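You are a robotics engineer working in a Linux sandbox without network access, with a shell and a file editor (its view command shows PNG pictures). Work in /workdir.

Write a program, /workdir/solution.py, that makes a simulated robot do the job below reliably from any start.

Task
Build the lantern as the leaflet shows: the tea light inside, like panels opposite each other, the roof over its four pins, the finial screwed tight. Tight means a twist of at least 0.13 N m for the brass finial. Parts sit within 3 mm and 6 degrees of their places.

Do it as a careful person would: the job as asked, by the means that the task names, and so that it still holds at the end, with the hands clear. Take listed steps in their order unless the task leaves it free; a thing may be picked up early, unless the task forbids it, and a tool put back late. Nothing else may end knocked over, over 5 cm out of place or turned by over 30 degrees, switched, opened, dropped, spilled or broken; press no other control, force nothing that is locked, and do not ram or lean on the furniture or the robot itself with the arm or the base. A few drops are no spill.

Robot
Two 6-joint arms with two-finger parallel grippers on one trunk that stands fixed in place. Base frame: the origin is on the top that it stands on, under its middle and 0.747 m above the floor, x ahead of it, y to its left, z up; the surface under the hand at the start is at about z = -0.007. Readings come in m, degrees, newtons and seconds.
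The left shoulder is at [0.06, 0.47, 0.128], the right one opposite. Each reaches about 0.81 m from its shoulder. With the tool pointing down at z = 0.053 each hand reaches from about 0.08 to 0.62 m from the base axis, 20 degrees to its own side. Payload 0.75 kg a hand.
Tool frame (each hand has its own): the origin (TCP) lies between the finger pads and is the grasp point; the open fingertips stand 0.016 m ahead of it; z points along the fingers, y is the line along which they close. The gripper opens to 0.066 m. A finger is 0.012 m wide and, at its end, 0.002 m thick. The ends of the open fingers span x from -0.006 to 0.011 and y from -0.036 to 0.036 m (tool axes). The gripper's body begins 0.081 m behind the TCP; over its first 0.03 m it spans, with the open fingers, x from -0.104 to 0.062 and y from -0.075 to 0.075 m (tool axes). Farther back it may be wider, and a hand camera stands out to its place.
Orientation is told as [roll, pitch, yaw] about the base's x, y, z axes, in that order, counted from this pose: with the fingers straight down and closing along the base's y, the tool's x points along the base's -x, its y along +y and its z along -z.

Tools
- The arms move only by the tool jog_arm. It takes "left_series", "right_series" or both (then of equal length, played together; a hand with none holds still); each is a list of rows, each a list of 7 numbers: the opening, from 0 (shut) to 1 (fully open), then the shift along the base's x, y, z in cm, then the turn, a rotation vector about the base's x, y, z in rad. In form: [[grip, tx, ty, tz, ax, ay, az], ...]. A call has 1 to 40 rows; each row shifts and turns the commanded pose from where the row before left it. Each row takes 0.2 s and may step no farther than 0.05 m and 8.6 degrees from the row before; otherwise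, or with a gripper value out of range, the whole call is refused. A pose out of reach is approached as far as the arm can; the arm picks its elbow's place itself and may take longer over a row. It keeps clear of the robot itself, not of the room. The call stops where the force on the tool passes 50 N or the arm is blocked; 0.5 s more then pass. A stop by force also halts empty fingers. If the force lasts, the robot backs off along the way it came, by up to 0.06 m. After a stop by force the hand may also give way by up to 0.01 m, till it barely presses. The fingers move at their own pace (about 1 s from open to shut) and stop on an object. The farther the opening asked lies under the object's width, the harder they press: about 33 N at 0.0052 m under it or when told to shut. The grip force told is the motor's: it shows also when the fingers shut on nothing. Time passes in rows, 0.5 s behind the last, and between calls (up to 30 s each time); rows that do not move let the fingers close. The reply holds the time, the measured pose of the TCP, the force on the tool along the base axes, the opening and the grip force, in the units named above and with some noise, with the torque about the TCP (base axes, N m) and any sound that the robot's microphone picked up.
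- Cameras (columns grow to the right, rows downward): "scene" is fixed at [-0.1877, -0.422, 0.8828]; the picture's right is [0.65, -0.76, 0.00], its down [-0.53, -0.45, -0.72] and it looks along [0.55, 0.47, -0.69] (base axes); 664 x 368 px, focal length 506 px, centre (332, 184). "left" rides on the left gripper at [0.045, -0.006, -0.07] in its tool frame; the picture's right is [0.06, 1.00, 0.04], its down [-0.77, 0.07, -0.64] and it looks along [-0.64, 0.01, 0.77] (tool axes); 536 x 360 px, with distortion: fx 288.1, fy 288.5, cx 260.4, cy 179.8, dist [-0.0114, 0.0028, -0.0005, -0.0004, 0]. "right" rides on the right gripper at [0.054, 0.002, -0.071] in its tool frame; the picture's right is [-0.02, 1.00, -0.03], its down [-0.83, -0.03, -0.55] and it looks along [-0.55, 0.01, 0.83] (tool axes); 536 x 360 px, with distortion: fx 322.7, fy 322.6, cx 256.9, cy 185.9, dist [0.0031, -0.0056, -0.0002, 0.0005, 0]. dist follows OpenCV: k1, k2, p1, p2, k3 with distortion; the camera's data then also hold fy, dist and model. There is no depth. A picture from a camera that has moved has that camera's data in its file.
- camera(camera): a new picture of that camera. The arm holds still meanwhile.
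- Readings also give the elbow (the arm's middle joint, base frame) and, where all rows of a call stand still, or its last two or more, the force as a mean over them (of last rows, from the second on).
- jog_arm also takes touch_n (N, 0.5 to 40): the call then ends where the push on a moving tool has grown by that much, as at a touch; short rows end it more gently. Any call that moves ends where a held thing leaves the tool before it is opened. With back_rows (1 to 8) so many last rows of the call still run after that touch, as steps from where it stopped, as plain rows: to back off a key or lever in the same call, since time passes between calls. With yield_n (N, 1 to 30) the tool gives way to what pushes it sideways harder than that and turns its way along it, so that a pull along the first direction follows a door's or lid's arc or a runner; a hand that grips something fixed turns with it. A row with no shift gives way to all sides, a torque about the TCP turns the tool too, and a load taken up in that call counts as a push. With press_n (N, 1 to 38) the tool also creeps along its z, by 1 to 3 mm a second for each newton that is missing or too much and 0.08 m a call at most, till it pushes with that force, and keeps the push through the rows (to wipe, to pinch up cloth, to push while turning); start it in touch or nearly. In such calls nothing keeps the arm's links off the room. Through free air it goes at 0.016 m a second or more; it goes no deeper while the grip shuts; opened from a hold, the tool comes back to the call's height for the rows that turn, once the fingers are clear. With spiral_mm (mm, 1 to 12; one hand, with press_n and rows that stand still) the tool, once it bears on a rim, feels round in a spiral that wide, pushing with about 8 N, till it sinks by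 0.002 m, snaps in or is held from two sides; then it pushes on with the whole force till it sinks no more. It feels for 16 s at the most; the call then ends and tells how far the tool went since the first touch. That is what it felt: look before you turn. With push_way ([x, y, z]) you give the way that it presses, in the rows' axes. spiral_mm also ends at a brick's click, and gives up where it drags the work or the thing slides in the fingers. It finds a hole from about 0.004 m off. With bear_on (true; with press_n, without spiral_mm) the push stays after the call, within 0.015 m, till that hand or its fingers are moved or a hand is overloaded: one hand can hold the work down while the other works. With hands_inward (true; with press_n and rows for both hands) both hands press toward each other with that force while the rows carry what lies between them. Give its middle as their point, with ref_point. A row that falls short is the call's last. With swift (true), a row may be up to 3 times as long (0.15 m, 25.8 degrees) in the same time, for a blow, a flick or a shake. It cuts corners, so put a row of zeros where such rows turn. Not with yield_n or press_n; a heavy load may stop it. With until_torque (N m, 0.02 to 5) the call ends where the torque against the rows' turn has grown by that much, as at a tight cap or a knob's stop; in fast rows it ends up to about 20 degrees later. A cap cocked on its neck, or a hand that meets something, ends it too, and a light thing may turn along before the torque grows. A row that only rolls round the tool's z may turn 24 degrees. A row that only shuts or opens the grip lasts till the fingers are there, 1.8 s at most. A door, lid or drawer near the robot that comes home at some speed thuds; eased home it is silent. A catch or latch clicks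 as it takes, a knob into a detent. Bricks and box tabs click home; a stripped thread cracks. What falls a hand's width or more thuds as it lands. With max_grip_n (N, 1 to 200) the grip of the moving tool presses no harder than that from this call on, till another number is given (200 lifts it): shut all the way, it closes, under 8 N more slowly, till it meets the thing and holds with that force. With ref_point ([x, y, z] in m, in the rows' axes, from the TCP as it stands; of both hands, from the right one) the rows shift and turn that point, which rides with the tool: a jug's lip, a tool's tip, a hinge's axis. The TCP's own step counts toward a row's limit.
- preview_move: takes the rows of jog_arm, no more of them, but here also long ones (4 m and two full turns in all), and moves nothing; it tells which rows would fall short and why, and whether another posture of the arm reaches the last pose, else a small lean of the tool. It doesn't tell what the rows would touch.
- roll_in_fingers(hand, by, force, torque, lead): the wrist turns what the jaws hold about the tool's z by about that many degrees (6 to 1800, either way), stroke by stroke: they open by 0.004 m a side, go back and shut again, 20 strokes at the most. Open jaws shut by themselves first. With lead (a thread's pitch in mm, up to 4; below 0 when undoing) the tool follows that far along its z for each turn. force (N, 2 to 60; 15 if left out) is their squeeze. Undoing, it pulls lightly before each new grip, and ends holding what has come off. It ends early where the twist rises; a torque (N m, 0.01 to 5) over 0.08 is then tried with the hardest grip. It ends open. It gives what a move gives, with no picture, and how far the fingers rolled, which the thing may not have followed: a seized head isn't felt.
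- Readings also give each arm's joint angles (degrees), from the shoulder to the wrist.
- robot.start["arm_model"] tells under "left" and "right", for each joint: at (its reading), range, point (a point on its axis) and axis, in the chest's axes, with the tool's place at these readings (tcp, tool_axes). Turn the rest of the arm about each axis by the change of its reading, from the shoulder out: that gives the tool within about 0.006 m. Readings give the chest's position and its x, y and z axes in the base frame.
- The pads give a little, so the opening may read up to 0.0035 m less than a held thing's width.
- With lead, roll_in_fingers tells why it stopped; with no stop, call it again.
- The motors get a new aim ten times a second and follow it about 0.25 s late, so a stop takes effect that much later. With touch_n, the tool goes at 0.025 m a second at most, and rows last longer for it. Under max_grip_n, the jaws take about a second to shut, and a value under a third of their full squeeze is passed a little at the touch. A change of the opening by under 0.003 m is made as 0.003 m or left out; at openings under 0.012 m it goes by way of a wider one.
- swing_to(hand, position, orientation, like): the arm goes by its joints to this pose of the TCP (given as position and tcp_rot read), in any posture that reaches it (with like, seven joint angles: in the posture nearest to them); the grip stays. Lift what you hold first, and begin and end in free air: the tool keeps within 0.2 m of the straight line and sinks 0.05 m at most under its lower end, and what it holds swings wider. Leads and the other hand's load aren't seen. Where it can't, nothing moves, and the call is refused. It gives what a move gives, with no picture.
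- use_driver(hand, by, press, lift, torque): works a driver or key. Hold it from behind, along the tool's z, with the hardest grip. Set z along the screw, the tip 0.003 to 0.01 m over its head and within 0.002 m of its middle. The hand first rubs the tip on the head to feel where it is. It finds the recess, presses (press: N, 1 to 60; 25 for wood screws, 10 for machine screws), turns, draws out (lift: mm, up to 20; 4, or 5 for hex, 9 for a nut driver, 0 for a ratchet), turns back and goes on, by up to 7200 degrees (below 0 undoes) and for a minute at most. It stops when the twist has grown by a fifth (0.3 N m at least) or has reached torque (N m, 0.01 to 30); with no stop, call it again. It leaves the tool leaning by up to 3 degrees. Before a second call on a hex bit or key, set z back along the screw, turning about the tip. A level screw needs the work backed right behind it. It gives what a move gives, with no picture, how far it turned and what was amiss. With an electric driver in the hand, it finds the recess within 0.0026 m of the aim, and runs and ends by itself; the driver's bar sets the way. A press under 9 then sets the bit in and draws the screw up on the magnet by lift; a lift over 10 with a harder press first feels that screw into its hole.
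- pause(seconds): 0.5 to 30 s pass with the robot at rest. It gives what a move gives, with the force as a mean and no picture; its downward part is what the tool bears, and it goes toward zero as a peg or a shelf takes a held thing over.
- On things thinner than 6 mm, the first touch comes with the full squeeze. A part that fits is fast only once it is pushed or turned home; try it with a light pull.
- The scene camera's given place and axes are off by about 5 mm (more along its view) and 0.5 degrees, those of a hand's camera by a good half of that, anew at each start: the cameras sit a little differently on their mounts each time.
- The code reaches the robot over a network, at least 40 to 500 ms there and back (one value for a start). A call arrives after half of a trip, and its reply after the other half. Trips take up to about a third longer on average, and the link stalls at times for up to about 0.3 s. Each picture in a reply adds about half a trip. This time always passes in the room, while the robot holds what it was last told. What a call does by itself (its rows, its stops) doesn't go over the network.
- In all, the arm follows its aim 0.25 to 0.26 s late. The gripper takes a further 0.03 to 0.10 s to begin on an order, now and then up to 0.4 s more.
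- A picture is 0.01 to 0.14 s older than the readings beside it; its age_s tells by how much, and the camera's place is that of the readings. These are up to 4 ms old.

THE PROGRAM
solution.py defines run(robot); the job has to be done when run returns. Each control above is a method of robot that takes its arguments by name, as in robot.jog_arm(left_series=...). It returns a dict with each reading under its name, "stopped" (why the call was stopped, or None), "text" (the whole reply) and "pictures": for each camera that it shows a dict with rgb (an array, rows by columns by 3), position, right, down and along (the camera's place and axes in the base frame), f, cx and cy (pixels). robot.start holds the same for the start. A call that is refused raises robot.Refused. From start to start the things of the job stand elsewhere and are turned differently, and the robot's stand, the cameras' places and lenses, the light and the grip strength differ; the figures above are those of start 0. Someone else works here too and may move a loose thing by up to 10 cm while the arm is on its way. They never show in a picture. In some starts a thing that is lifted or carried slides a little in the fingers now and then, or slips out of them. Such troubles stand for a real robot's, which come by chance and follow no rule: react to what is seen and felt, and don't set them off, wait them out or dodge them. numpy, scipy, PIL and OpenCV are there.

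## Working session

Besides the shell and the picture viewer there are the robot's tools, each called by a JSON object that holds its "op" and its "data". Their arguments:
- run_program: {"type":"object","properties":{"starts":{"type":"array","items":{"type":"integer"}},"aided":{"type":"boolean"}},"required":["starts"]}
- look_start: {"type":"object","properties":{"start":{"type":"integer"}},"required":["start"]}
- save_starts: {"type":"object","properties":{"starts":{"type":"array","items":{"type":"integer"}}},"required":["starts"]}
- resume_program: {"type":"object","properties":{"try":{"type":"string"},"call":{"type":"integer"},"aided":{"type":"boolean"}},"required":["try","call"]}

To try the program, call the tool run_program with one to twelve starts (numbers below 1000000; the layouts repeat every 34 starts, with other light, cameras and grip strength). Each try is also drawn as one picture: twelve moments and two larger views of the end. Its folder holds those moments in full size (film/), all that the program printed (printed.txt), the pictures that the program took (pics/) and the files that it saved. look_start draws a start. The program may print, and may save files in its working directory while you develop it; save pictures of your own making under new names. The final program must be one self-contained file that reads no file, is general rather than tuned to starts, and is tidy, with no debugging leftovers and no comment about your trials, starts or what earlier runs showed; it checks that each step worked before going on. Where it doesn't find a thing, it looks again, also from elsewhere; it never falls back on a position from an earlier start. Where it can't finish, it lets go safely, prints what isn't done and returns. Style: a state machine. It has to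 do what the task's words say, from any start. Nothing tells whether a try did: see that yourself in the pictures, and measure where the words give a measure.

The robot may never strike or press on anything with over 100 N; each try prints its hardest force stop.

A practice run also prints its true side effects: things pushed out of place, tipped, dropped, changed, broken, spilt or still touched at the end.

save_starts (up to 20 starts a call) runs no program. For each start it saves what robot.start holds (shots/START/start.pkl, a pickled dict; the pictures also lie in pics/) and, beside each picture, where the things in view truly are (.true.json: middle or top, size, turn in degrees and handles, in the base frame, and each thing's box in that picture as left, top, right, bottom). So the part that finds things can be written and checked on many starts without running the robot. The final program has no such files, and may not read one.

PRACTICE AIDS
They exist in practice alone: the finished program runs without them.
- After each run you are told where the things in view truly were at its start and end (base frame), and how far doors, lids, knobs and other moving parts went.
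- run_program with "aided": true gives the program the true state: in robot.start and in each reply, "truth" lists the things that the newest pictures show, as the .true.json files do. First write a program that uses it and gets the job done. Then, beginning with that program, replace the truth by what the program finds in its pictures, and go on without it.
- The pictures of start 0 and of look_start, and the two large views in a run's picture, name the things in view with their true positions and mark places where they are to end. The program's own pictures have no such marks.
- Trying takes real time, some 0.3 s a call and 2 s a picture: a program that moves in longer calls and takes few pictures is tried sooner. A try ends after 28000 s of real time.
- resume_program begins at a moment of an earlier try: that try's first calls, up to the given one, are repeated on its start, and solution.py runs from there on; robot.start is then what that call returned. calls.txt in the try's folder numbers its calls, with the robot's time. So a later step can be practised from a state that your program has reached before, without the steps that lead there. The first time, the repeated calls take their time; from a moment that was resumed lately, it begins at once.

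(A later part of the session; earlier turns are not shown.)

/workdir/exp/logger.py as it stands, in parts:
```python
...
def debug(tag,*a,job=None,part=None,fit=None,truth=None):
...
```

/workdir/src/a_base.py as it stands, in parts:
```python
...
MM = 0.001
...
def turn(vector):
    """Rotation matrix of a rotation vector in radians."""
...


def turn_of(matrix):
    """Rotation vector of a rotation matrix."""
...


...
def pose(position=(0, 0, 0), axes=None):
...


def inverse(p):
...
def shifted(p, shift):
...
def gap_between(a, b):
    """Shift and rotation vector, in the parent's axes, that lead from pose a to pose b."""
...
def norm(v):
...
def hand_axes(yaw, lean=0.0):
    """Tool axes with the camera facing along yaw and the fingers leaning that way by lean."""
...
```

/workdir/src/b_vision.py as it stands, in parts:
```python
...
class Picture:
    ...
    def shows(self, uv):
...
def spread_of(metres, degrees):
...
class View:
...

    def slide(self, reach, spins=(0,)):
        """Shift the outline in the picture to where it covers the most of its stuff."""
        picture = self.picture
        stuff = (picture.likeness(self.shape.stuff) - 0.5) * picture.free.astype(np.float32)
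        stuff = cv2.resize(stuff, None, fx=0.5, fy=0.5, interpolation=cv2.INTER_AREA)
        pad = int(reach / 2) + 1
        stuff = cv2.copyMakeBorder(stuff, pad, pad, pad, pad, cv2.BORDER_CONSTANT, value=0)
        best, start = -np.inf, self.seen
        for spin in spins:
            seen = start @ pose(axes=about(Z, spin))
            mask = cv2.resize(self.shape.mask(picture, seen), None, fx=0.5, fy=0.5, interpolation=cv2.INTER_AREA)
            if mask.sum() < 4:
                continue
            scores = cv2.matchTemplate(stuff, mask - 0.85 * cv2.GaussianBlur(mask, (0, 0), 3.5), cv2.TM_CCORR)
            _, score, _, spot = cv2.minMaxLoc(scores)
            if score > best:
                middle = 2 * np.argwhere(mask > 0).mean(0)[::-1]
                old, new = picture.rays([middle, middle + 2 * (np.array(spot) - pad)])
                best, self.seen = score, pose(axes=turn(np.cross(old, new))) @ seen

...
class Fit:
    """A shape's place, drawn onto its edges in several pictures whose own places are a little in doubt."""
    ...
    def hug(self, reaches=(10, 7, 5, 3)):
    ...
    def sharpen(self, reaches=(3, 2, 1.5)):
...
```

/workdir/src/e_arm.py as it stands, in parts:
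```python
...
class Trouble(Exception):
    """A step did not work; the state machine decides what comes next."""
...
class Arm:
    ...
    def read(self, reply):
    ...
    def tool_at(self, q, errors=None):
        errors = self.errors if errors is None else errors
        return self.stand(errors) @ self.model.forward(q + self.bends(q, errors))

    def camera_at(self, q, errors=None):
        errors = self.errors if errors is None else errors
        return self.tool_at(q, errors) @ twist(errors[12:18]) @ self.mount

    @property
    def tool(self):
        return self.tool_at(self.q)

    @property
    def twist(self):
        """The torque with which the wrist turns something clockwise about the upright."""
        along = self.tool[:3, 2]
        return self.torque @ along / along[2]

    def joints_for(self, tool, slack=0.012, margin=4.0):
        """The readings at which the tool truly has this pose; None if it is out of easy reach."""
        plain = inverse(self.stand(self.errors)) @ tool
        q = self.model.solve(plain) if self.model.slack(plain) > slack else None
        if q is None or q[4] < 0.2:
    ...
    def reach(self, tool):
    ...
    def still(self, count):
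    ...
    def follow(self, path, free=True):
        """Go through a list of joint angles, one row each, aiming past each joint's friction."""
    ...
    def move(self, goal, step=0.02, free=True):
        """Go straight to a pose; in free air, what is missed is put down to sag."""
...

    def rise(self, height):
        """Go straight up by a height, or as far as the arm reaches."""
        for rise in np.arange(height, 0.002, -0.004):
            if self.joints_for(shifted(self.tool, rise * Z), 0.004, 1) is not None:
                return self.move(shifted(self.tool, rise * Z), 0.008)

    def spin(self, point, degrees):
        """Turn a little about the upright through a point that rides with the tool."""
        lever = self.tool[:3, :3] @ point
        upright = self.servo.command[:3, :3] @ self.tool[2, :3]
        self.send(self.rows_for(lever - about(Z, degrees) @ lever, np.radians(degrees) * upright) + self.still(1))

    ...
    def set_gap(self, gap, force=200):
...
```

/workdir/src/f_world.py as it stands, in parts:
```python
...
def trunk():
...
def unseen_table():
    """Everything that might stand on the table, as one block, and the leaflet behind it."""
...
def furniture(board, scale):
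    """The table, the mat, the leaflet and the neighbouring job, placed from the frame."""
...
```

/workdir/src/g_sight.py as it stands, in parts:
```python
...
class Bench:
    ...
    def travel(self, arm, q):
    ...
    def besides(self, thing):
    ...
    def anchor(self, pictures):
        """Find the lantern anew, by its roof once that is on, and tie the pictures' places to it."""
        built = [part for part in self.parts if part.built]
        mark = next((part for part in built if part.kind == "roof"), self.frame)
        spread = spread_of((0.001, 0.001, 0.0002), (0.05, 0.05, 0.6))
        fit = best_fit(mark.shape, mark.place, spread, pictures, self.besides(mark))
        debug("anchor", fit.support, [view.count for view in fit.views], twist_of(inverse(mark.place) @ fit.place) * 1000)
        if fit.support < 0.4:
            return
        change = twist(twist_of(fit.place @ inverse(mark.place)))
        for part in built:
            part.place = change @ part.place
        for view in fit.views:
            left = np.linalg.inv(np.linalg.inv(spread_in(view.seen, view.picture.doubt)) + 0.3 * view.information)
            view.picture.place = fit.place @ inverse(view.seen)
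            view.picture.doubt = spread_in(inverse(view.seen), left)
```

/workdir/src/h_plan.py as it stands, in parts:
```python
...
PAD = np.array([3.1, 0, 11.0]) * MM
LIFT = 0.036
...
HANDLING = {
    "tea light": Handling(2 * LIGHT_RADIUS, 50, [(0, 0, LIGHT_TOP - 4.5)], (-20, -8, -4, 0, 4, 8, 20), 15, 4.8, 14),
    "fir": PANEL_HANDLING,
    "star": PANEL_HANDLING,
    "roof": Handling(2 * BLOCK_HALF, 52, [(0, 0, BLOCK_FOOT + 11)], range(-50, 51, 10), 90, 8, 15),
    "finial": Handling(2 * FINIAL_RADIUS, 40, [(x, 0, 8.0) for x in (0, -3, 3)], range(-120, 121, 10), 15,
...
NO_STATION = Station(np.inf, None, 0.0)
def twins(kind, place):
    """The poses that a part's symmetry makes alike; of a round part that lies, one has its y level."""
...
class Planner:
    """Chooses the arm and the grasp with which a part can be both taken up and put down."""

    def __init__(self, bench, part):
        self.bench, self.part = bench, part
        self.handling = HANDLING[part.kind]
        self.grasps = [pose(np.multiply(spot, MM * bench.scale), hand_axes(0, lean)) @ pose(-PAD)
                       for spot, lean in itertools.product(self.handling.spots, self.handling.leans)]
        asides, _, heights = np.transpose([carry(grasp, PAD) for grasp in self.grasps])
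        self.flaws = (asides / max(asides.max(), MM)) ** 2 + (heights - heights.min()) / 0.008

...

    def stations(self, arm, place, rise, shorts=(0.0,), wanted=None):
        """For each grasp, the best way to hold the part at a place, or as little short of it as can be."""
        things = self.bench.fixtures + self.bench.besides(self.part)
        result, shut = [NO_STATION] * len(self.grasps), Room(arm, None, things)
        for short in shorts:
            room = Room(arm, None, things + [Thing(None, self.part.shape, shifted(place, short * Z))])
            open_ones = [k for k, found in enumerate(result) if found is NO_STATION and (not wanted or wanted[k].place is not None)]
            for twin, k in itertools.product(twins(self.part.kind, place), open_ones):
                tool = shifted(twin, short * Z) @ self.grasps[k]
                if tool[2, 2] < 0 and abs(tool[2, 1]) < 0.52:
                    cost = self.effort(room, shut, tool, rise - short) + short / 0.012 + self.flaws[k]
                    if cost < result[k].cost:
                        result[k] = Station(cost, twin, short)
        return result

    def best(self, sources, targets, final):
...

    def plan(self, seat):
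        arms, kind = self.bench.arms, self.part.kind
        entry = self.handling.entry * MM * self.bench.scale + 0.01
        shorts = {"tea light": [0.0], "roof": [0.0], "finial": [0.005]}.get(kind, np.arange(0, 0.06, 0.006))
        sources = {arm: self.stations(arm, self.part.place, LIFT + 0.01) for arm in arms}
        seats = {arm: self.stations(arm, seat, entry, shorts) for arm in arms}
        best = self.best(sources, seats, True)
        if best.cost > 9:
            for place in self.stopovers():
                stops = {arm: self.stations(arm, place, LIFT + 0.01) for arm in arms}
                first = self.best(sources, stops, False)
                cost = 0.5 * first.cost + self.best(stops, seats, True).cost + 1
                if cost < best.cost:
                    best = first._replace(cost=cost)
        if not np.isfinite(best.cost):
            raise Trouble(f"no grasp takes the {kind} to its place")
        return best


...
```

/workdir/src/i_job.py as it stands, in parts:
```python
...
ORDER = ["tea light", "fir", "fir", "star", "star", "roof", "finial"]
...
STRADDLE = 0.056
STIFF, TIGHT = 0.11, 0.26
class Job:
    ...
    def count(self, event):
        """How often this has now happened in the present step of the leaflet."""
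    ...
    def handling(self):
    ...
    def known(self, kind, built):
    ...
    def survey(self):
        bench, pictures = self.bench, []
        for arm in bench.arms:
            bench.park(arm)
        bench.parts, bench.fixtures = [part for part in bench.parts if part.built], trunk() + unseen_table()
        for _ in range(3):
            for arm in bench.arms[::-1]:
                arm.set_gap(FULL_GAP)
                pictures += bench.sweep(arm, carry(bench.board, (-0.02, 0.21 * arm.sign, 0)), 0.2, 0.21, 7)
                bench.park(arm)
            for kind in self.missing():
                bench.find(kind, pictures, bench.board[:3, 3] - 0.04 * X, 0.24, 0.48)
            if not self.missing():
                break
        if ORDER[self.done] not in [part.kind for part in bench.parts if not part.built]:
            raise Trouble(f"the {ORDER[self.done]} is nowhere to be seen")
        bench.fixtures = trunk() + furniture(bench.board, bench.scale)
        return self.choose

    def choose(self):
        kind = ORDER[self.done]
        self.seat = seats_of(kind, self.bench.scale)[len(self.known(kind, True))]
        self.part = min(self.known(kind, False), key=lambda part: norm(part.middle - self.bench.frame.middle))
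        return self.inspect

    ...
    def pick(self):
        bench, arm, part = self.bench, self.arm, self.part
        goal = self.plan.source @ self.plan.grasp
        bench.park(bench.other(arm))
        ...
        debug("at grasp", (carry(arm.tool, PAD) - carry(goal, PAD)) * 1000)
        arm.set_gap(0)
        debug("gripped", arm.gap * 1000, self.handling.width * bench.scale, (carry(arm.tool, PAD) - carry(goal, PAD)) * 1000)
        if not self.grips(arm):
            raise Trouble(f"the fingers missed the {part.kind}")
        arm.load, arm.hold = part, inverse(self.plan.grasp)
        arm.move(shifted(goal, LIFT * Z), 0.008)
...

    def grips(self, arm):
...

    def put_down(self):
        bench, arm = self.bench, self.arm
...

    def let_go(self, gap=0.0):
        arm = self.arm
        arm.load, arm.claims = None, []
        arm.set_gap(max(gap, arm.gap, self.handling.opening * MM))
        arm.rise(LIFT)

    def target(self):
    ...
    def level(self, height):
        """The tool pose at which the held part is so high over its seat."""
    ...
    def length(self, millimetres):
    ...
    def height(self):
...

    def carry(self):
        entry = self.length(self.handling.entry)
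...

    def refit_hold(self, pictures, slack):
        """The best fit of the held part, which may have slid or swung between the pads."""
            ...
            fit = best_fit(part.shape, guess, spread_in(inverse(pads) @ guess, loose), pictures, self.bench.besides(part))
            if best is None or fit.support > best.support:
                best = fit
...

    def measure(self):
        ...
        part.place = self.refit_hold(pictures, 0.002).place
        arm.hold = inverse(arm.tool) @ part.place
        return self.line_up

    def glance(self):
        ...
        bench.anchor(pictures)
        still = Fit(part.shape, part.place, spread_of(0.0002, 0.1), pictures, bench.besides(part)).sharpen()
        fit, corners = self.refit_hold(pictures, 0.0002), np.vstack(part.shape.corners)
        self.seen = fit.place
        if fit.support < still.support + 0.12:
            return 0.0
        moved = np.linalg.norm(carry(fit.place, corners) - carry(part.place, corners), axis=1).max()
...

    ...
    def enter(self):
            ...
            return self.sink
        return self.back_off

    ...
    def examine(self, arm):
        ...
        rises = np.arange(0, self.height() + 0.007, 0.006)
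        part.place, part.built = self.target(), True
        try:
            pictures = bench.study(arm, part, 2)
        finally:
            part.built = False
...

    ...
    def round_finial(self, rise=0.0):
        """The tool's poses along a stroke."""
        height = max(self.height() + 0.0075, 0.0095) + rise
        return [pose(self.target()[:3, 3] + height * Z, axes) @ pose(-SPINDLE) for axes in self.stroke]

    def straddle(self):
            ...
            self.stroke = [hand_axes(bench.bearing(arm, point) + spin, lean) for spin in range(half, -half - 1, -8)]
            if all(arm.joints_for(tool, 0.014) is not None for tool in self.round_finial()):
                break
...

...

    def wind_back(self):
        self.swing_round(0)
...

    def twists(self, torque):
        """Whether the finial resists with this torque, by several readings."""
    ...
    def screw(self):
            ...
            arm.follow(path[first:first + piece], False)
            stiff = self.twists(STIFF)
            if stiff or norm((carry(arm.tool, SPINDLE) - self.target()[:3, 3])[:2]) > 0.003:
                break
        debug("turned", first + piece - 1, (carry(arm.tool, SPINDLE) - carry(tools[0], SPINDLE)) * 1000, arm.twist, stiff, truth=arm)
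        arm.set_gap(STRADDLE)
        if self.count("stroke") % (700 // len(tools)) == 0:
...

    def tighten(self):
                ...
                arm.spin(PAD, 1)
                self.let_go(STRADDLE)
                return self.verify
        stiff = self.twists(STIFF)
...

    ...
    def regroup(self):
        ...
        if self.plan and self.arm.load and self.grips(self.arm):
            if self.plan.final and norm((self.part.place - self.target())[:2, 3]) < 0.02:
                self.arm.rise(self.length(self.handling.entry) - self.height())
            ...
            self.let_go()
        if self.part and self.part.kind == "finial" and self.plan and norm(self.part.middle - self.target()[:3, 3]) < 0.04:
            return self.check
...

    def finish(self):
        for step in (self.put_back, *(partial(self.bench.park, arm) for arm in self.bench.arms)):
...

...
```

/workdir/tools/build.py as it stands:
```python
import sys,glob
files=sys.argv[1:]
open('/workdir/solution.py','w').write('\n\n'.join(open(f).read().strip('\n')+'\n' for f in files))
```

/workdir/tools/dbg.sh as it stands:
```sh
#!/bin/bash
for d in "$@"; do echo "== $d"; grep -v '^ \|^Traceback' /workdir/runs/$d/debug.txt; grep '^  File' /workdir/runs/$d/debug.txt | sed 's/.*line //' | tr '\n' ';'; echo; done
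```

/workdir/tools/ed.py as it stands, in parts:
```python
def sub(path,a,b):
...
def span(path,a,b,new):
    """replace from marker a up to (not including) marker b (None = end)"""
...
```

View /workdir/view/a.png

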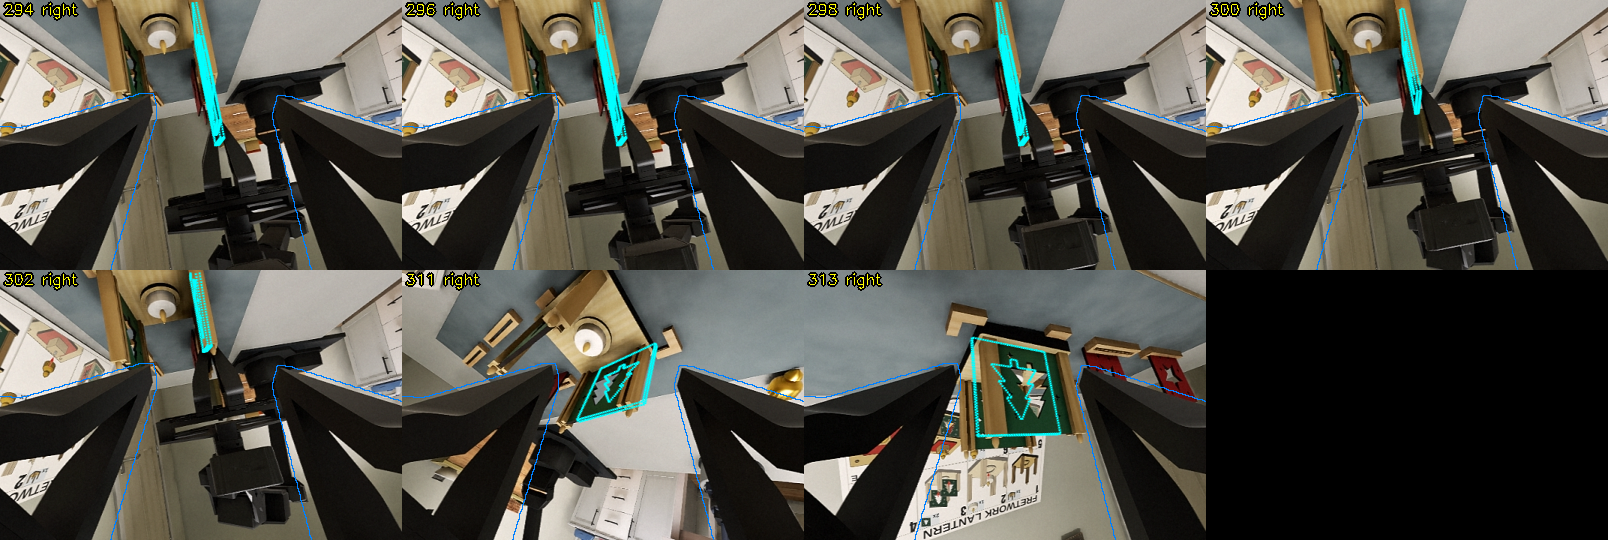

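```bash
cd /workdir && cat tools/track.py | head -20; python3 tools/track.py 031_start2 'star panel' 253 260;  python3 tools/calls.py 031_start2 255 257 | cut -c1-170; grep -h '^moved' -B1 runs/03[01]*/debug.txt | cut -c1-90; echo; for d in runs/03[01]*/debug.txt; do grep -A2 '^state measure' $d | grep -v '^anchor\|^--' | paste - - | awk -v d=$d '{x=$11; gsub(/\[/,"",x); if (x*x+$13*$13>16) print d,$3,$5,$9,$11,$12,$13,$14,$15,$16}'; done
```

```text
"""track.py run name first last: truth of the nearest such thing in the moving hand's axes"""
exec(open('/workdir/tools/common.py').read())
L=load(sys.argv[1]); B,_=replay([x for x in L if x[0]!='camera']); c=0; np.set_printoptions(precision=1)
for n,k,r in L:
    c=k['call'] if k.get('tag')=='resumed' else c+(n not in('note','start'))
    if int(sys.argv[3])<=c<=int(sys.argv[4]) and n!='note':
        for a in B.arms:
            if a.side+'_series' in k or k.get('hand')==a.side:
                a.read(r); T=[t for t in r.get('truth',[]) if sys.argv[2] in t['name']]; F=[t for t in r.get('truth',[]) if 'lantern frame' in t['name'] or 'lantern board' in t['name']]
                if T and a.gap<.06:
                    t=min(T,key=lambda t:norm(t['centre']-a.tool[:3,3])); print(c,a.side[0],'t%.0f'%r['time'],(t['centre']-carry(a.tool,PAD))*1000,t['centre'][2],t['yaw'],t['tilt'],'gap %.1f'%(a.gap*1000),r[a.side+'_grasp_force'],[(f['centre'],f['tilt']) for f in F[:1]])
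253 l t522 [  3.3 -14.4 -27.6] 0.052 87.0 0 gap 23.9 0.1 [([0.321, 0.07, 0.065], 0)]
254 l t523 [  2.4 -14.6 -22.4] 0.052 87.0 0 gap 23.9 0.0 [([0.321, 0.07, 0.065], 0)]
255 l t525 [  2.1 -15.1 -21.5] 0.052 87.0 0 gap 2.7 32.7 [([0.321, 0.071, 0.065], 0)]
256 l t527 [  2.6  -5.6 -46.3] 0.066 88.0 21 gap 3.0 32.9 [([0.321, 0.071, 0.065], 0)]
257 l t533 [ -1.4  -1.5 -45. ] 0.169 1.0 21 gap 3.0 33.2 [([0.321, 0.071, 0.065], 0)]
255 l 2 cmd [0. 0. 0.] [0. 0. 0.] pos [283.1 242.5  82.6] F [1.4, -2.9, 5.0] T [0.13, 0.13, 0.06] g 2.7 
  # gripped 2.70 3.80 [0.2 0.6 -1.3]
256 l 7 cmd [ 1.9 -2.9 51. ] [-2.2 -1.5  0.4] pos [284.7 244.  121.4] F [0.8, 0.7, -4.8] T [-0.13, -0.15, -0.04] g 3.0 
  # state carry star call 256 t 527
257 l 27 cmd [  41.7 -216.5   91.8] [ -1.9  -4.2 -86.8] pos [327.5  24.9 225.1] F [0.2, -2.7, 3.3] T [0.23, 0.04, 0.02] g 3.0 
  # state measure star call 257 t 533
hold 0.86 63 [0.4 -0.0 0.5 -0.0 -10.6 0.0]
moved 0.80 0.74
--
hold 0.98 86 [2.1 0.1 0.5 -0.0 -39.4 -0.2]
moved 2.28 0.81
--
hold 0.96 24 [0.0 0.0 0.9 -0.0 -6.4 0.2]
moved 0.98 0.83
--
hold 0.80 10 [0.2 -0.1 -22.0 0.0 -24.8 0.7]
moved 22.40 0.55
--
hold 0.75 63 [-0.3 -0.1 0.2 0.2 26.3 0.3]
moved 0.72 0.59
--
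hold 0.88 213 [-1.3 0.1 0.2 0.2 14.0 -0.1]
moved 1.48 0.75
--
hold 0.89 202 [1.9 -0.1 1.0 -0.7 -17.6 0.6]
moved 2.53 0.75
--
hold 0.97 73 [-3.1 -0.2 -2.1 0.1 10.0 -0.1]
moved 3.86 0.85
--
hold 0.77 101 [-8.4 0.0 -10.2 -0.8 70.9 -0.6]
moved 15.67 0.63
--
hold 0.95 78 [0.0 0.2 0.5 -0.5 -91.6 0.4]
moved 2.74 0.60
--
hold 0.91 78 [0.1 0.3 0.2 -0.7 -101.4 0.4]
moved 2.94 0.62
--
hold 0.91 69 [1.6 0.0 -0.7 -0.7 -84.6 0.4]
moved 2.44 0.76
--
hold 0.79 80 [-0.0 0.0 0.5 -0.0 -44.5 0.9]
moved 1.51 0.62
--
hold 0.76 83 [0.1 0.1 1.7 -0.1 -14.9 0.3]
moved 1.92 0.64
--
hold 0.85 67 [-0.7 -0.0 2.5 -0.2 -4.0 0.1]
moved 2.68 0.44
--
hold 0.74 86 [0.4 0.0 1.6 0.0 69.9 1.3]
moved 3.04 0.61
--
hold 0.82 79 [6.7 -0.2 2.4 0.2 -47.9 -1.6]
moved 7.33 0.67
--
hold 0.76 87 [1.7 -0.0 2.0 -0.2 91.8 3.0]
moved 4.91 0.61
--
hold 0.83 65 [0.8 -0.0 0.7 -0.1 -11.8 0.0]
moved 1.22 0.66
--
hold 0.87 63 [0.1 -0.0 1.8 0.1 -11.1 0.1]
moved 1.94 0.60
--
hold 0.79 19 [29.5 -0.4 -13.9 -0.7 -320.3 0.5]
moved 41.77 0.35
--
hold 0.88 227 [-3.4 -0.1 0.2 -0.1 48.7 0.2]
moved 4.06 0.49
--
hold 0.87 197 [-3.9 -0.0 1.1 -0.1 51.3 0.2]
moved 5.07 0.56
--
hold 0.88 170 [-3.7 0.0 1.0 0.0 57.9 -0.3]
moved 5.05 0.58
--
hold 0.88 146 [-5.4 -0.1 1.2 -0.0 71.6 0.1]
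moved 6.78 0.36
--
hold 0.91 129 [-6.0 -0.1 1.6 -0.1 77.2 0.3]
moved 7.62 0.44
--
hold 0.86 176 [0.6 -0.0 -2.2 -0.6 -0.7 -0.3]
moved 2.33 0.52
--
hold 0.94 140 [-0.7 -0.3 1.6 -1.8 0.3 0.6]
moved 1.81 0.81
--
hold 0.90 59 [0.0 0.0 -0.2 -0.0 -16.0 0.1]
moved 0.55 0.71
--
hold 0.86 175 [0.6 -0.2 1.4 -0.9 21.1 0.6]
moved 3.41 0.72
--
hold 0.79 223 [-5.3 0.0 -2.9 0.9 79.6 0.6]
moved 8.25 0.20
--
hold 0.84 44 [-0.1 -0.1 0.2 0.0 41.6 0.7]
moved 1.13 0.71

runs/030_start0/debug.txt tea call hold 204 [0.3 0.4 0.5 3.8 27.7
runs/030_start1/debug.txt tea call hold 201 [-0.4 0.1 0.2 6.8 -0.3
runs/030_start10/debug.txt tea call hold 151 [-0.7 0.1 -1.6 27.9 14.4
runs/030_start10/debug.txt tea call hold 217 [-2.4 0.2 0.3 -11.7 19.8
runs/030_start2/debug.txt tea call hold 205 [-0.2 0.1 -0.2 14.2 32.0
runs/030_start2/debug.txt star 336 0.93 [-5.3 0.4 -3.1 2.0 63.0 3.0]
runs/030_start2/debug.txt roof 392 0.70 [0.7 -0.0 -5.0 -0.0 -39.5 -0.4]
runs/030_start4/debug.txt tea call hold 211 [-0.1 0.6 -0.1 5.8 3.6
runs/030_start4/debug.txt fir 150 0.90 [5.6 -0.1 -5.0 2.5 -72.0 -1.8]
runs/030_start4/debug.txt finial 1226 0.78 [-7.9 0.3 -3.1 1.3 36.6 0.6]
runs/030_start5/debug.txt tea call hold 201 [0.2 -0.4 0.1 -11.2 -2.1
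runs/030_start5/debug.txt fir 148 0.90 [4.2 0.0 -2.5 -0.9 -66.2 -2.4]
runs/030_start5/debug.txt finial 406 0.90 [0.1 0.2 -4.0 0.8 16.8 -1.3]
runs/031_start0/debug.txt tea call hold 204 [-0.2 0.4 -0.0 -1.5 26.1
runs/031_start10/debug.txt tea call hold 158 [-0.2 0.4 -0.8 19.4 16.8
runs/031_start12/debug.txt tea call hold 223 [0.1 -0.4 2.0 -5.4 25.0
runs/031_start2/debug.txt tea call hold 195 [0.0 -0.2 -0.1 4.1 2.2
runs/031_start2/debug.txt star 257 0.91 [-26.8 -0.9 -18.8 -8.8 364.1 2.2]
runs/031_start22/debug.txt tea call hold 189 [0.4 -0.4 0.0 -0.8 10.5
runs/031_start4/debug.txt tea call hold 198 [-0.0 0.2 -0.7 -4.5 8.1
runs/031_start4/debug.txt fir 166 0.92 [4.3 -0.3 -4.9 -1.6 -60.5 3.2]
runs/031_start7/debug.txt tea call hold 192 [-0.5 0.1 0.3 8.1 11.4
runs/031_start9/debug.txt tea call hold 198 [-1.3 0.0 -2.7 -11.1 23.0
runs/031_start9/debug.txt fir 271 0.94 [10.6 -0.9 -10.5 0.0 -163.3 3.7]
runs/031_start9/debug.txt star 330 0.88 [4.8 -0.2 -3.5 -2.4 -30.9 4.9]
```

```bash
cd /workdir
cat > /tmp/e.py <<'EOF'
import sys; sys.path.insert(0,'/workdir/tools')
from ed import *
P='src/h_plan.py'; J='src/i_job.py'; G='src/g_sight.py'
sub(P,'''    def __init__(self, bench, part):
        self.bench, self.part = bench, part
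        self.handling = HANDLING[part.kind]
        self.grasps = [pose(np.multiply(spot, MM * bench.scale), hand_axes(0, lean)) @ pose(-PAD)
                       for spot, lean in itertools.product(self.handling.spots, self.handling.leans)]
''','''    def __init__(self, bench, part, grasps=None):
        self.bench, self.part = bench, part
        self.handling = HANDLING[part.kind]
        self.grasps = grasps or [pose(np.multiply(spot, MM * bench.scale), hand_axes(0, lean)) @ pose(-PAD)
                                 for spot, lean in itertools.product(self.handling.spots, self.handling.leans)]
''')
sub(P,'''    def stations(self, arm, place, rise, shorts=(0.0,), wanted=None):
        """For each grasp, the best way to hold the part at a place, or as little short of it as can be."""''','''    def stations(self, arm, places, rise=LIFT + 0.01, shorts=(0.0,)):
        """For each grasp, the best way to hold the part in one of some like poses, or as little short of it as can be."""''')
sub(P,'shifted(place, short * Z))])','shifted(places[0], short * Z))])')
sub(P,' if found is NO_STATION and (not wanted or wanted[k].place is not None)]',' if found is NO_STATION]')
sub(P,'itertools.product(twins(self.part.kind, place), open_ones)','itertools.product(places, open_ones)')
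span(P,'    def plan(self, seat):','        best = self.best(sources, seats, True)','''    def seatings(self, arm, places):
        entry = self.handling.entry * MM * self.bench.scale + 0.01
        shorts = {"tea light": [0.0], "roof": [0.0], "finial": [0.005]}.get(self.part.kind, np.arange(0, 0.06, 0.006))
        return self.stations(arm, places, entry, shorts)

    def plan(self, seat):
        arms, kind = self.bench.arms, self.part.kind
        sources = {arm: self.stations(arm, twins(kind, self.part.place)) for arm in arms}
        seats = {arm: self.seatings(arm, twins(kind, seat)) for arm in arms}
''')
sub(P,'self.stations(arm, place, LIFT + 0.01)','self.stations(arm, twins(kind, place))')
EOF
cat tools/ed.py; python3 /tmp/e.py; sed -n '/def seatings/,/^def seats_of/p' src/h_plan.py; grep -n '^def \|^class ' src/a_base.py
```

```text
def sub(path,a,b):
    path='/workdir/'+path; s=open(path).read(); assert s.count(a)==1,(path,a,s.count(a)); open(path,'w').write(s.replace(a,b))
def span(path,a,b,new):
    """replace from marker a up to (not including) marker b (None = end)"""
    path='/workdir/'+path; s=open(path).read(); i=s.index(a); j=len(s) if b is None else s.index(b,i+1); open(path,'w').write(s[:i]+new+s[j:])
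    def seatings(self, arm, places):
        entry = self.handling.entry * MM * self.bench.scale + 0.01
        shorts = {"tea light": [0.0], "roof": [0.0], "finial": [0.005]}.get(self.part.kind, np.arange(0, 0.06, 0.006))
        return self.stations(arm, places, entry, shorts)

    def plan(self, seat):
        arms, kind = self.bench.arms, self.part.kind
        sources = {arm: self.stations(arm, twins(kind, self.part.place)) for arm in arms}
        seats = {arm: self.seatings(arm, twins(kind, seat)) for arm in arms}
        best = self.best(sources, seats, True)
        if best.cost > 9:
            for place in self.stopovers():
                stops = {arm: self.stations(arm, twins(kind, place)) for arm in arms}
                first = self.best(sources, stops, False)
                cost = 0.5 * first.cost + self.best(stops, seats, True).cost + 1
                if cost < best.cost:
                    best = first._replace(cost=cost)
        if not np.isfinite(best.cost):
            raise Trouble(f"no grasp takes the {kind} to its place")
        return best


def seats_of(kind, scale):
20:def turn(vector):
25:def turn_of(matrix):
30:def about(axis, degrees):
34:def pose(position=(0, 0, 0), axes=None):
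42:def inverse(p):
46:def carry(p, points):
51:def shifted(p, shift):
55:def gap_between(a, b):
60:def stepped(p, shift, vector):
64:def unit(v):
68:def norm(v):
72:def wrap(degrees, period=360.0):
76:def heading(v):
80:def angle_about(axis, a, b):
85:def hand_axes(yaw, lean=0.0):
92:class Kinematics:
172:def read_pose(reply, side):
177:def read_joints(reply, side):
```

```bash
cd /workdir && cat > /tmp/e.py <<'EOF'
import sys; sys.path.insert(0,'/workdir/tools')
from ed import *
P='src/h_plan.py'; J='src/i_job.py'; G='src/g_sight.py'; A='src/e_arm.py'
span(A,'    def rise(self, height):','    def spin(','''    def over(self, tool, height, slack=0.004):
        """The pose so high over another, or as high as the arm reaches."""
        tools = (shifted(tool, rise * Z) for rise in np.arange(height, 0, -0.003))
        return next((each for each in tools if self.joints_for(each, slack, 1) is not None), tool)

    def rise(self, height):
        self.move(self.over(self.tool, height), 0.008)

''')
sub(J,'''        arm.set_gap(0)
        debug("gripped"''','''        return self.lift

    def lift(self):
        arm, part, goal = self.arm, self.part, self.plan.source @ self.plan.grasp
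        arm.set_gap(0)
        debug("gripped"''')
sub(J,'self.handling.width * bench.scale, (carry','(carry')
span(J,'    def put_down(self):','    def let_go(','''    def set_down(self, place):
        """Stand the held part at a place; one that has swung in the fingers is rolled level over its lowest corner."""
        arm, axes = self.arm, (place @ self.plan.grasp)[:3, :3]
        swing = turn_of(axes @ arm.hold[:3, :3] @ place[:3, :3].T)
        corners = carry(place, np.vstack(self.part.shape.corners))
        foot, pads = corners[np.argmin(corners @ turn(swing)[2])], carry(place @ inverse(arm.hold), PAD)
        tools = [pose(foot + turn(share * swing) @ (pads - foot), axes) @ pose(-PAD)
                 for share in np.linspace(1, 0, int(norm(swing) / 0.05) + 2)]
        self.bench.travel(arm, arm.reach(arm.over(tools[0], LIFT)))
        arm.move(shifted(tools[0], 0.01 * Z), 0.006)
        arm.move(shifted(tools[0], -0.001 * Z), 0.004, free=False)
        if norm(swing) > 0.02:
            arm.follow([arm.reach(shifted(tool, -0.002 * Z)) for tool in tools], free=False)
        arm.load, arm.claims, self.part.place = None, [], place

    def put_down(self):
        self.set_down(self.plan.target)
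        self.let_go()
        return self.inspect

    def regrip(self):
        """Stand a part that has slid where it came from, and take it anew without giving it room to fall."""
        self.set_down(self.plan.source)
        self.arm.set_gap(self.length(self.handling.width + 9))
        self.arm.move(self.plan.source @ self.plan.grasp, 0.004, free=False)
        return self.lift

''')
span(J,'    def carry(self):','    def refit_hold(','''    def seatable(self):
        """Whether the part can be brought to its seat as it now sits in the fingers."""
        grasp = inverse(self.arm.hold)
        shift, vector = gap_between(self.plan.grasp, grasp)
        if norm(shift) < 0.003 and norm(vector) < 0.05:
            return True
        station = Planner(self.bench, self.part, [grasp]).seatings(self.arm, [self.target()])[0]
        debug("slid", shift * 1000, np.degrees(vector), station.cost, station.short * 1000)
        if station is not NO_STATION:
            self.plan = self.plan._replace(short=max(station.short, self.plan.short))
        return station is not NO_STATION

    def carry(self):
        if not self.seatable():
            return self.regrip
        arm, entry = self.arm, self.length(self.handling.entry)
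        self.bench.travel(arm, arm.reach(arm.over(self.level(entry + 0.009), 0.021, 0.025)))
        return self.measure

''')
sub(J,'''            if best is None or fit.support > best.support:''','''            if best is None or fit.merit > best.merit:''')
sub(J,'''        arm.hold = inverse(arm.tool) @ part.place
        return self.line_up
''','''        arm.hold = inverse(arm.tool) @ part.place
        return self.line_up if self.seatable() else self.regrip
''')
sub(J,'''bench.besides(part)).sharpen()
        fit, corners =''','''bench.besides(part)).sharpen()
        self.seen = part.place
        if still.count < 50:
            return 0.0
        fit, corners =''')
sub('src/b_vision.py','''    def slide(self, reach, spins=(0,)):
        for view in self.views:''','''    @property
    def merit(self):
        """The support, marked down where little of the shape shows."""
        return self.support * self.count / (self.count + 30)

    def slide(self, reach, spins=(0,)):
        for view in self.views:''')
sub(J,'height = max(self.height() + 0.0075, 0.0095) + rise','height = max(self.height() + 0.0095, 0.011) + rise')
sub(J,'arm.joints_for(tool, 0.014)','arm.joints_for(tool, 0.02)')
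sub(J,'''    def wind_back(self):''','''    def release_finial(self):
        """Open wide only once the fingertips are well off the roof, which they would drag along."""
        self.arm.set_gap(self.arm.gap + 0.008)
        self.arm.rise(0.007)
        self.arm.set_gap(STRADDLE)

    def wind_back(self):''')
sub(J,'''stiff, truth=arm)
        arm.set_gap(STRADDLE)''','''stiff, truth=arm)
        self.release_finial()''')
sub(J,'''                self.let_go(STRADDLE)
''','''                self.release_finial()
                arm.rise(LIFT)
''')
sub(J,'''        stiff = self.twists(STIFF)
        arm.set_gap(STRADDLE)''','''        stiff = self.twists(STIFF)
        self.release_finial()''')
sub(J,'''    def let_go(self, gap=0.0):''','''    def let_go(self):''')
sub(J,'max(gap, arm.gap, self.handling.opening * MM)','max(arm.gap, self.handling.opening * MM)')
sub(J,'''        if not self.grips(arm):
            raise Trouble("the fingers missed the finial")''','''        if not self.grips(arm):
            self.release_finial()
            raise Trouble("the fingers missed the finial")''')
span(J,'        if self.part and self.part.kind == "finial" and self.plan and','    def finish(','''        if self.plan and self.at_seat() and self.count("second look") % 3:
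            return self.check
        return self.survey

    def at_seat(self):
        return self.plan.final and norm((self.part.place - self.target())[:2, 3]) < 0.03

''')
sub(J,'''            if self.plan.final and norm((self.part.place - self.target())[:2, 3]) < 0.02:''','''            if self.at_seat():''')
sub(G,'''        debug("anchor"''','''        if fit.support < 0.45 and fit.count > 150:
            wide = Fit(mark.shape, mark.place, spread_of((0.02, 0.02, 0.0002), (0.05, 0.05, 5)), pictures, self.besides(mark))
            fit = wide if wide.slide(60, (-6, 0, 6)).hug((14, 10, 7, 5, 3)).sharpen().support > 0.6 else fit
        debug("anchor"''')
EOF
python3 /tmp/e.py && sed -n '/def regroup/,/def finish/p' src/i_job.py
```

```text
    def regroup(self):
        """After a setback: get clear, and go on with what is still in the hand or else look round anew."""
        bench = self.bench
        for arm in bench.arms:
            arm.claims = []
            arm.rest()
        if self.plan and self.arm.load and self.grips(self.arm):
            if self.at_seat():
                self.arm.rise(self.length(self.handling.entry) - self.height())
            return self.carry if self.plan.final else self.put_down
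        if self.plan and self.arm.gap < 0.9 * FULL_GAP:
            self.let_go()
        if self.plan and self.at_seat() and self.count("second look") % 3:
            return self.check
        return self.survey

    def at_seat(self):
        return self.plan.final and norm((self.part.place - self.target())[:2, 3]) < 0.03

    def finish(self):
```

```bash
cd /workdir && cat > /tmp/e.py <<'EOF'
import sys; sys.path.insert(0,'/workdir/tools')
from ed import *
J='src/i_job.py'
sub(J,'''        bench.parts, bench.fixtures = [part for part in bench.parts if part.built], trunk() + unseen_table()''','''        bench.parts = [part for part in bench.parts if part.built and part.kind != "finial"]
        bench.fixtures = trunk() + unseen_table()''')
sub(J,'''        part.place, part.built = self.target(), True
        try:''','''        part.place, part.built = self.target(), True
        if part not in bench.parts:
            bench.parts.append(part)
        try:''')
sub(J,'''        if ORDER[self.done] not in [part.kind for part in bench.parts if not part.built]:
            raise Trouble(f"the {ORDER[self.done]} is nowhere to be seen")
        bench.fixtures = trunk() + furniture(bench.board, bench.scale)
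''','''        bench.fixtures = trunk() + furniture(bench.board, bench.scale)
''')
sub(J,'''        kind = ORDER[self.done]
''','''        kind = ORDER[self.done]
        if not self.known(kind, False):
            raise Trouble(f"the {kind} is nowhere to be seen")
''')
sub(J,'''        part.place, part.built = self.target(), True
        return self.choose''','''        part.place, part.built, self.plan = self.target(), True, None
        return self.choose''')
EOF
python3 /tmp/e.py && python3 tools/resume.py 031_start2 257
```

```text
measure
```

{"op": "resume_program", "data": {"try": "031_start2", "call": 257, "aided": true}}

```text
start 2: the program ran to its end; ended at 1321 s after 423 calls; force stops 0; side effects: none; picture: runs/032_start2/film.png
truly, at the start (base frame, m): battery tea light middle [0.327, -0.169, 0.022], turned 174.0 degrees; fir panel middle [0.404, 0.375, 0.052], turned 85.0 degrees; fir panel middle [0.374, 0.239, 0.052], turned 97.0 degrees; star panel middle [0.258, 0.373, 0.052], turned 92.0 degrees; star panel middle [0.286, 0.236, 0.052], turned 87.0 degrees; lantern roof middle [0.462, -0.25, 0.025], turned -8.0 degrees; brass finial middle [0.155, -0.055, 0.008], turned -179.0 degrees; lantern frame middle [0.32, 0.071, 0.065], turned -88.0 degrees; lantern board middle [0.32, 0.071, 0.005], turned -88.0 degrees; lantern leaflet middle [0.596, 0.105, 0.127], turned -88.0 degrees; beeswax candle middle [0.09, -0.21, 0.004], turned 97.0 degrees; brass candle cup middle [0.271, -0.456, 0.02], turned -169.0 degrees; brass candle cup middle [0.233, -0.452, 0.019], turned -79.0 degrees; beeswax candle middle [0.353, -0.475, 0.012], turned 123.0 degrees
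truly, at the end (base frame, m): fir panel middle [0.276, 0.067, 0.068], turned 91.0 degrees; star panel middle [0.323, 0.021, 0.068], turned 1.0 degrees; lantern roof middle [0.323, 0.068, 0.138], turned 90.0 degrees; brass finial middle [0.323, 0.068, 0.168], turned 25.0 degrees; brass candle cup middle [0.271, -0.456, 0.02], turned -169.0 degrees; brass candle cup middle [0.233, -0.452, 0.019], turned -79.0 degrees; beeswax candle middle [0.353, -0.475, 0.012], turned 123.0 degrees; brass candle cup middle [0.238, -0.537, 0.019], turned -89.0 degrees; beeswax candle middle [0.333, -0.513, 0.012], turned -87.0 degrees; brass candle cup middle [0.334, -0.544, 0.02], turned -48.0 degrees; beeswax candle middle [0.36, -0.564, 0.012], turned -79.0 degrees; beeswax candle middle [0.09, -0.21, 0.004], turned 97.0 degrees; advent ring middle [0.33, -0.732, 0.018], turned -86.0 degrees; advent board middle [0.344, -0.73, 0.007], turned -89.0 degrees; lantern frame middle [0.323, 0.068, 0.065], turned -89.0 degrees; lantern board middle [0.323, 0.068, 0.005], turned -89.0 degrees
The lantern is built.
```

```bash
cd /workdir && grep -v '^anchor' runs/032_start2/debug.txt | head -22 | cut -c1-110; cat > tools/brief.py <<'EOF'
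"""brief.py RUNIDX...: one block per try with the noteworthy events"""
import sys,glob,re
for idx in sys.argv[1:]:
  for d in sorted(glob.glob(f'/workdir/runs/{idx}*'),key=lambda d:int(d.split('start')[-1])):
    try: L=open(d+'/debug.txt').read().splitlines()
    except FileNotFoundError: continue
    ev=[];call=0;kind='';pecks={};grips=[];last=''
    for l in L:
        w=l.split(); nums=[float(x) for x in re.findall(r'-?\d+\.?\d*',l)]
        if w[0]=='state':
            call=int(w[-3]); kind=' '.join(w[2:-4]); t=w[-1]
            if w[1]=='back_off': pecks[kind]=pecks.get(kind,0)+1
            if w[1] in('regrip','put_down','press') or (w[1]=='inspect' and last=='check'): ev.append(f'{w[1]}:{kind}@{call}')
            last=w[1]
        elif w[0]=='TROUBLE': ev.append(f'!{w[1]}@{call}:'+' '.join(w[2:]).replace('the ','')[:70])
        elif w[0]=='slid' and abs(nums[0])+abs(nums[2])+abs(nums[4])>9: ev.append(f'slid:{kind}@{call}({nums[0]:.0f},{nums[2]:.0f},{nums[4]:.0f}d)')
        elif w[0]=='grip': grips.append(nums[2])
        elif w[0]=='strokes': ev.append('S'+w[2])
        elif w[0]=='sunk' and w[1]=='False' and nums[0]>3: ev.append(f'stuck:{kind}@{call}:{nums[0]:.0f}')
        elif w[0]=='Traceback': ev.append('CRASH '+L[-1])
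    n=int(d.split('start')[-1])
    print(f'{n}(L{n%34}) c{call} t{t} pecks',''.join(f'{k[:3]}{v} ' for k,v in pecks.items()),f'grips {len(grips)} {min(grips,default=0):.0f}..{max(grips,default=0):.0f} |',' '.join(ev[:9]))
EOF
python3 tools/brief.py 032; python3 tools/build.py src/*.py exp/logger.py
```

```text
state _restore  call 257 t 0
state measure star call 257 t 0
hold 0.92 786 [-26.6 -0.8 -19.0 -9.2 363.4 2.4]
slid [-10.7 -0.1 19.2] [0.5 -20.8 -0.1] inf 0.00
state regrip star call 265 t 558
state lift star call 271 t 575
gripped 2.70 [-1.2 -1.2 -1.7]
state carry star call 273 t 578
state measure star call 274 t 586
hold 0.90 699 [0.5 -0.2 2.6 -1.0 -0.4 2.3]
state line_up star call 281 t 608
squared [1.5 -0.3 110.5 -4.5 -5.7 2.0]
hold 0.80 263 [-0.2 0.1 -0.1 0.2 0.7 -0.6]
state enter star call 283 t 611
above [0.9 -0.0 101.0 -2.8 -5.9 5.2]
hold 0.81 261 [-0.1 0.2 -0.1 0.2 0.4 -0.7]
pecked 0.56 [0.5 0.3 98.0 3.0 -3.2 -0.8] [5.2 -13.4 5.7]
state back_off star call 291 t 620
state line_up star call 291 t 620
squared [-0.6 0.4 111.3 -1.2 -0.6 1.3]
hold 0.77 261 [0.0 0.1 0.0 0.2 -1.6 -0.5]
state enter star call 294 t 624
2(L2) c679 t1316 pecks sta4  grips 10 -2..1 | slid:star@257(-11,19,-21d) regrip:star@265 S0
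```

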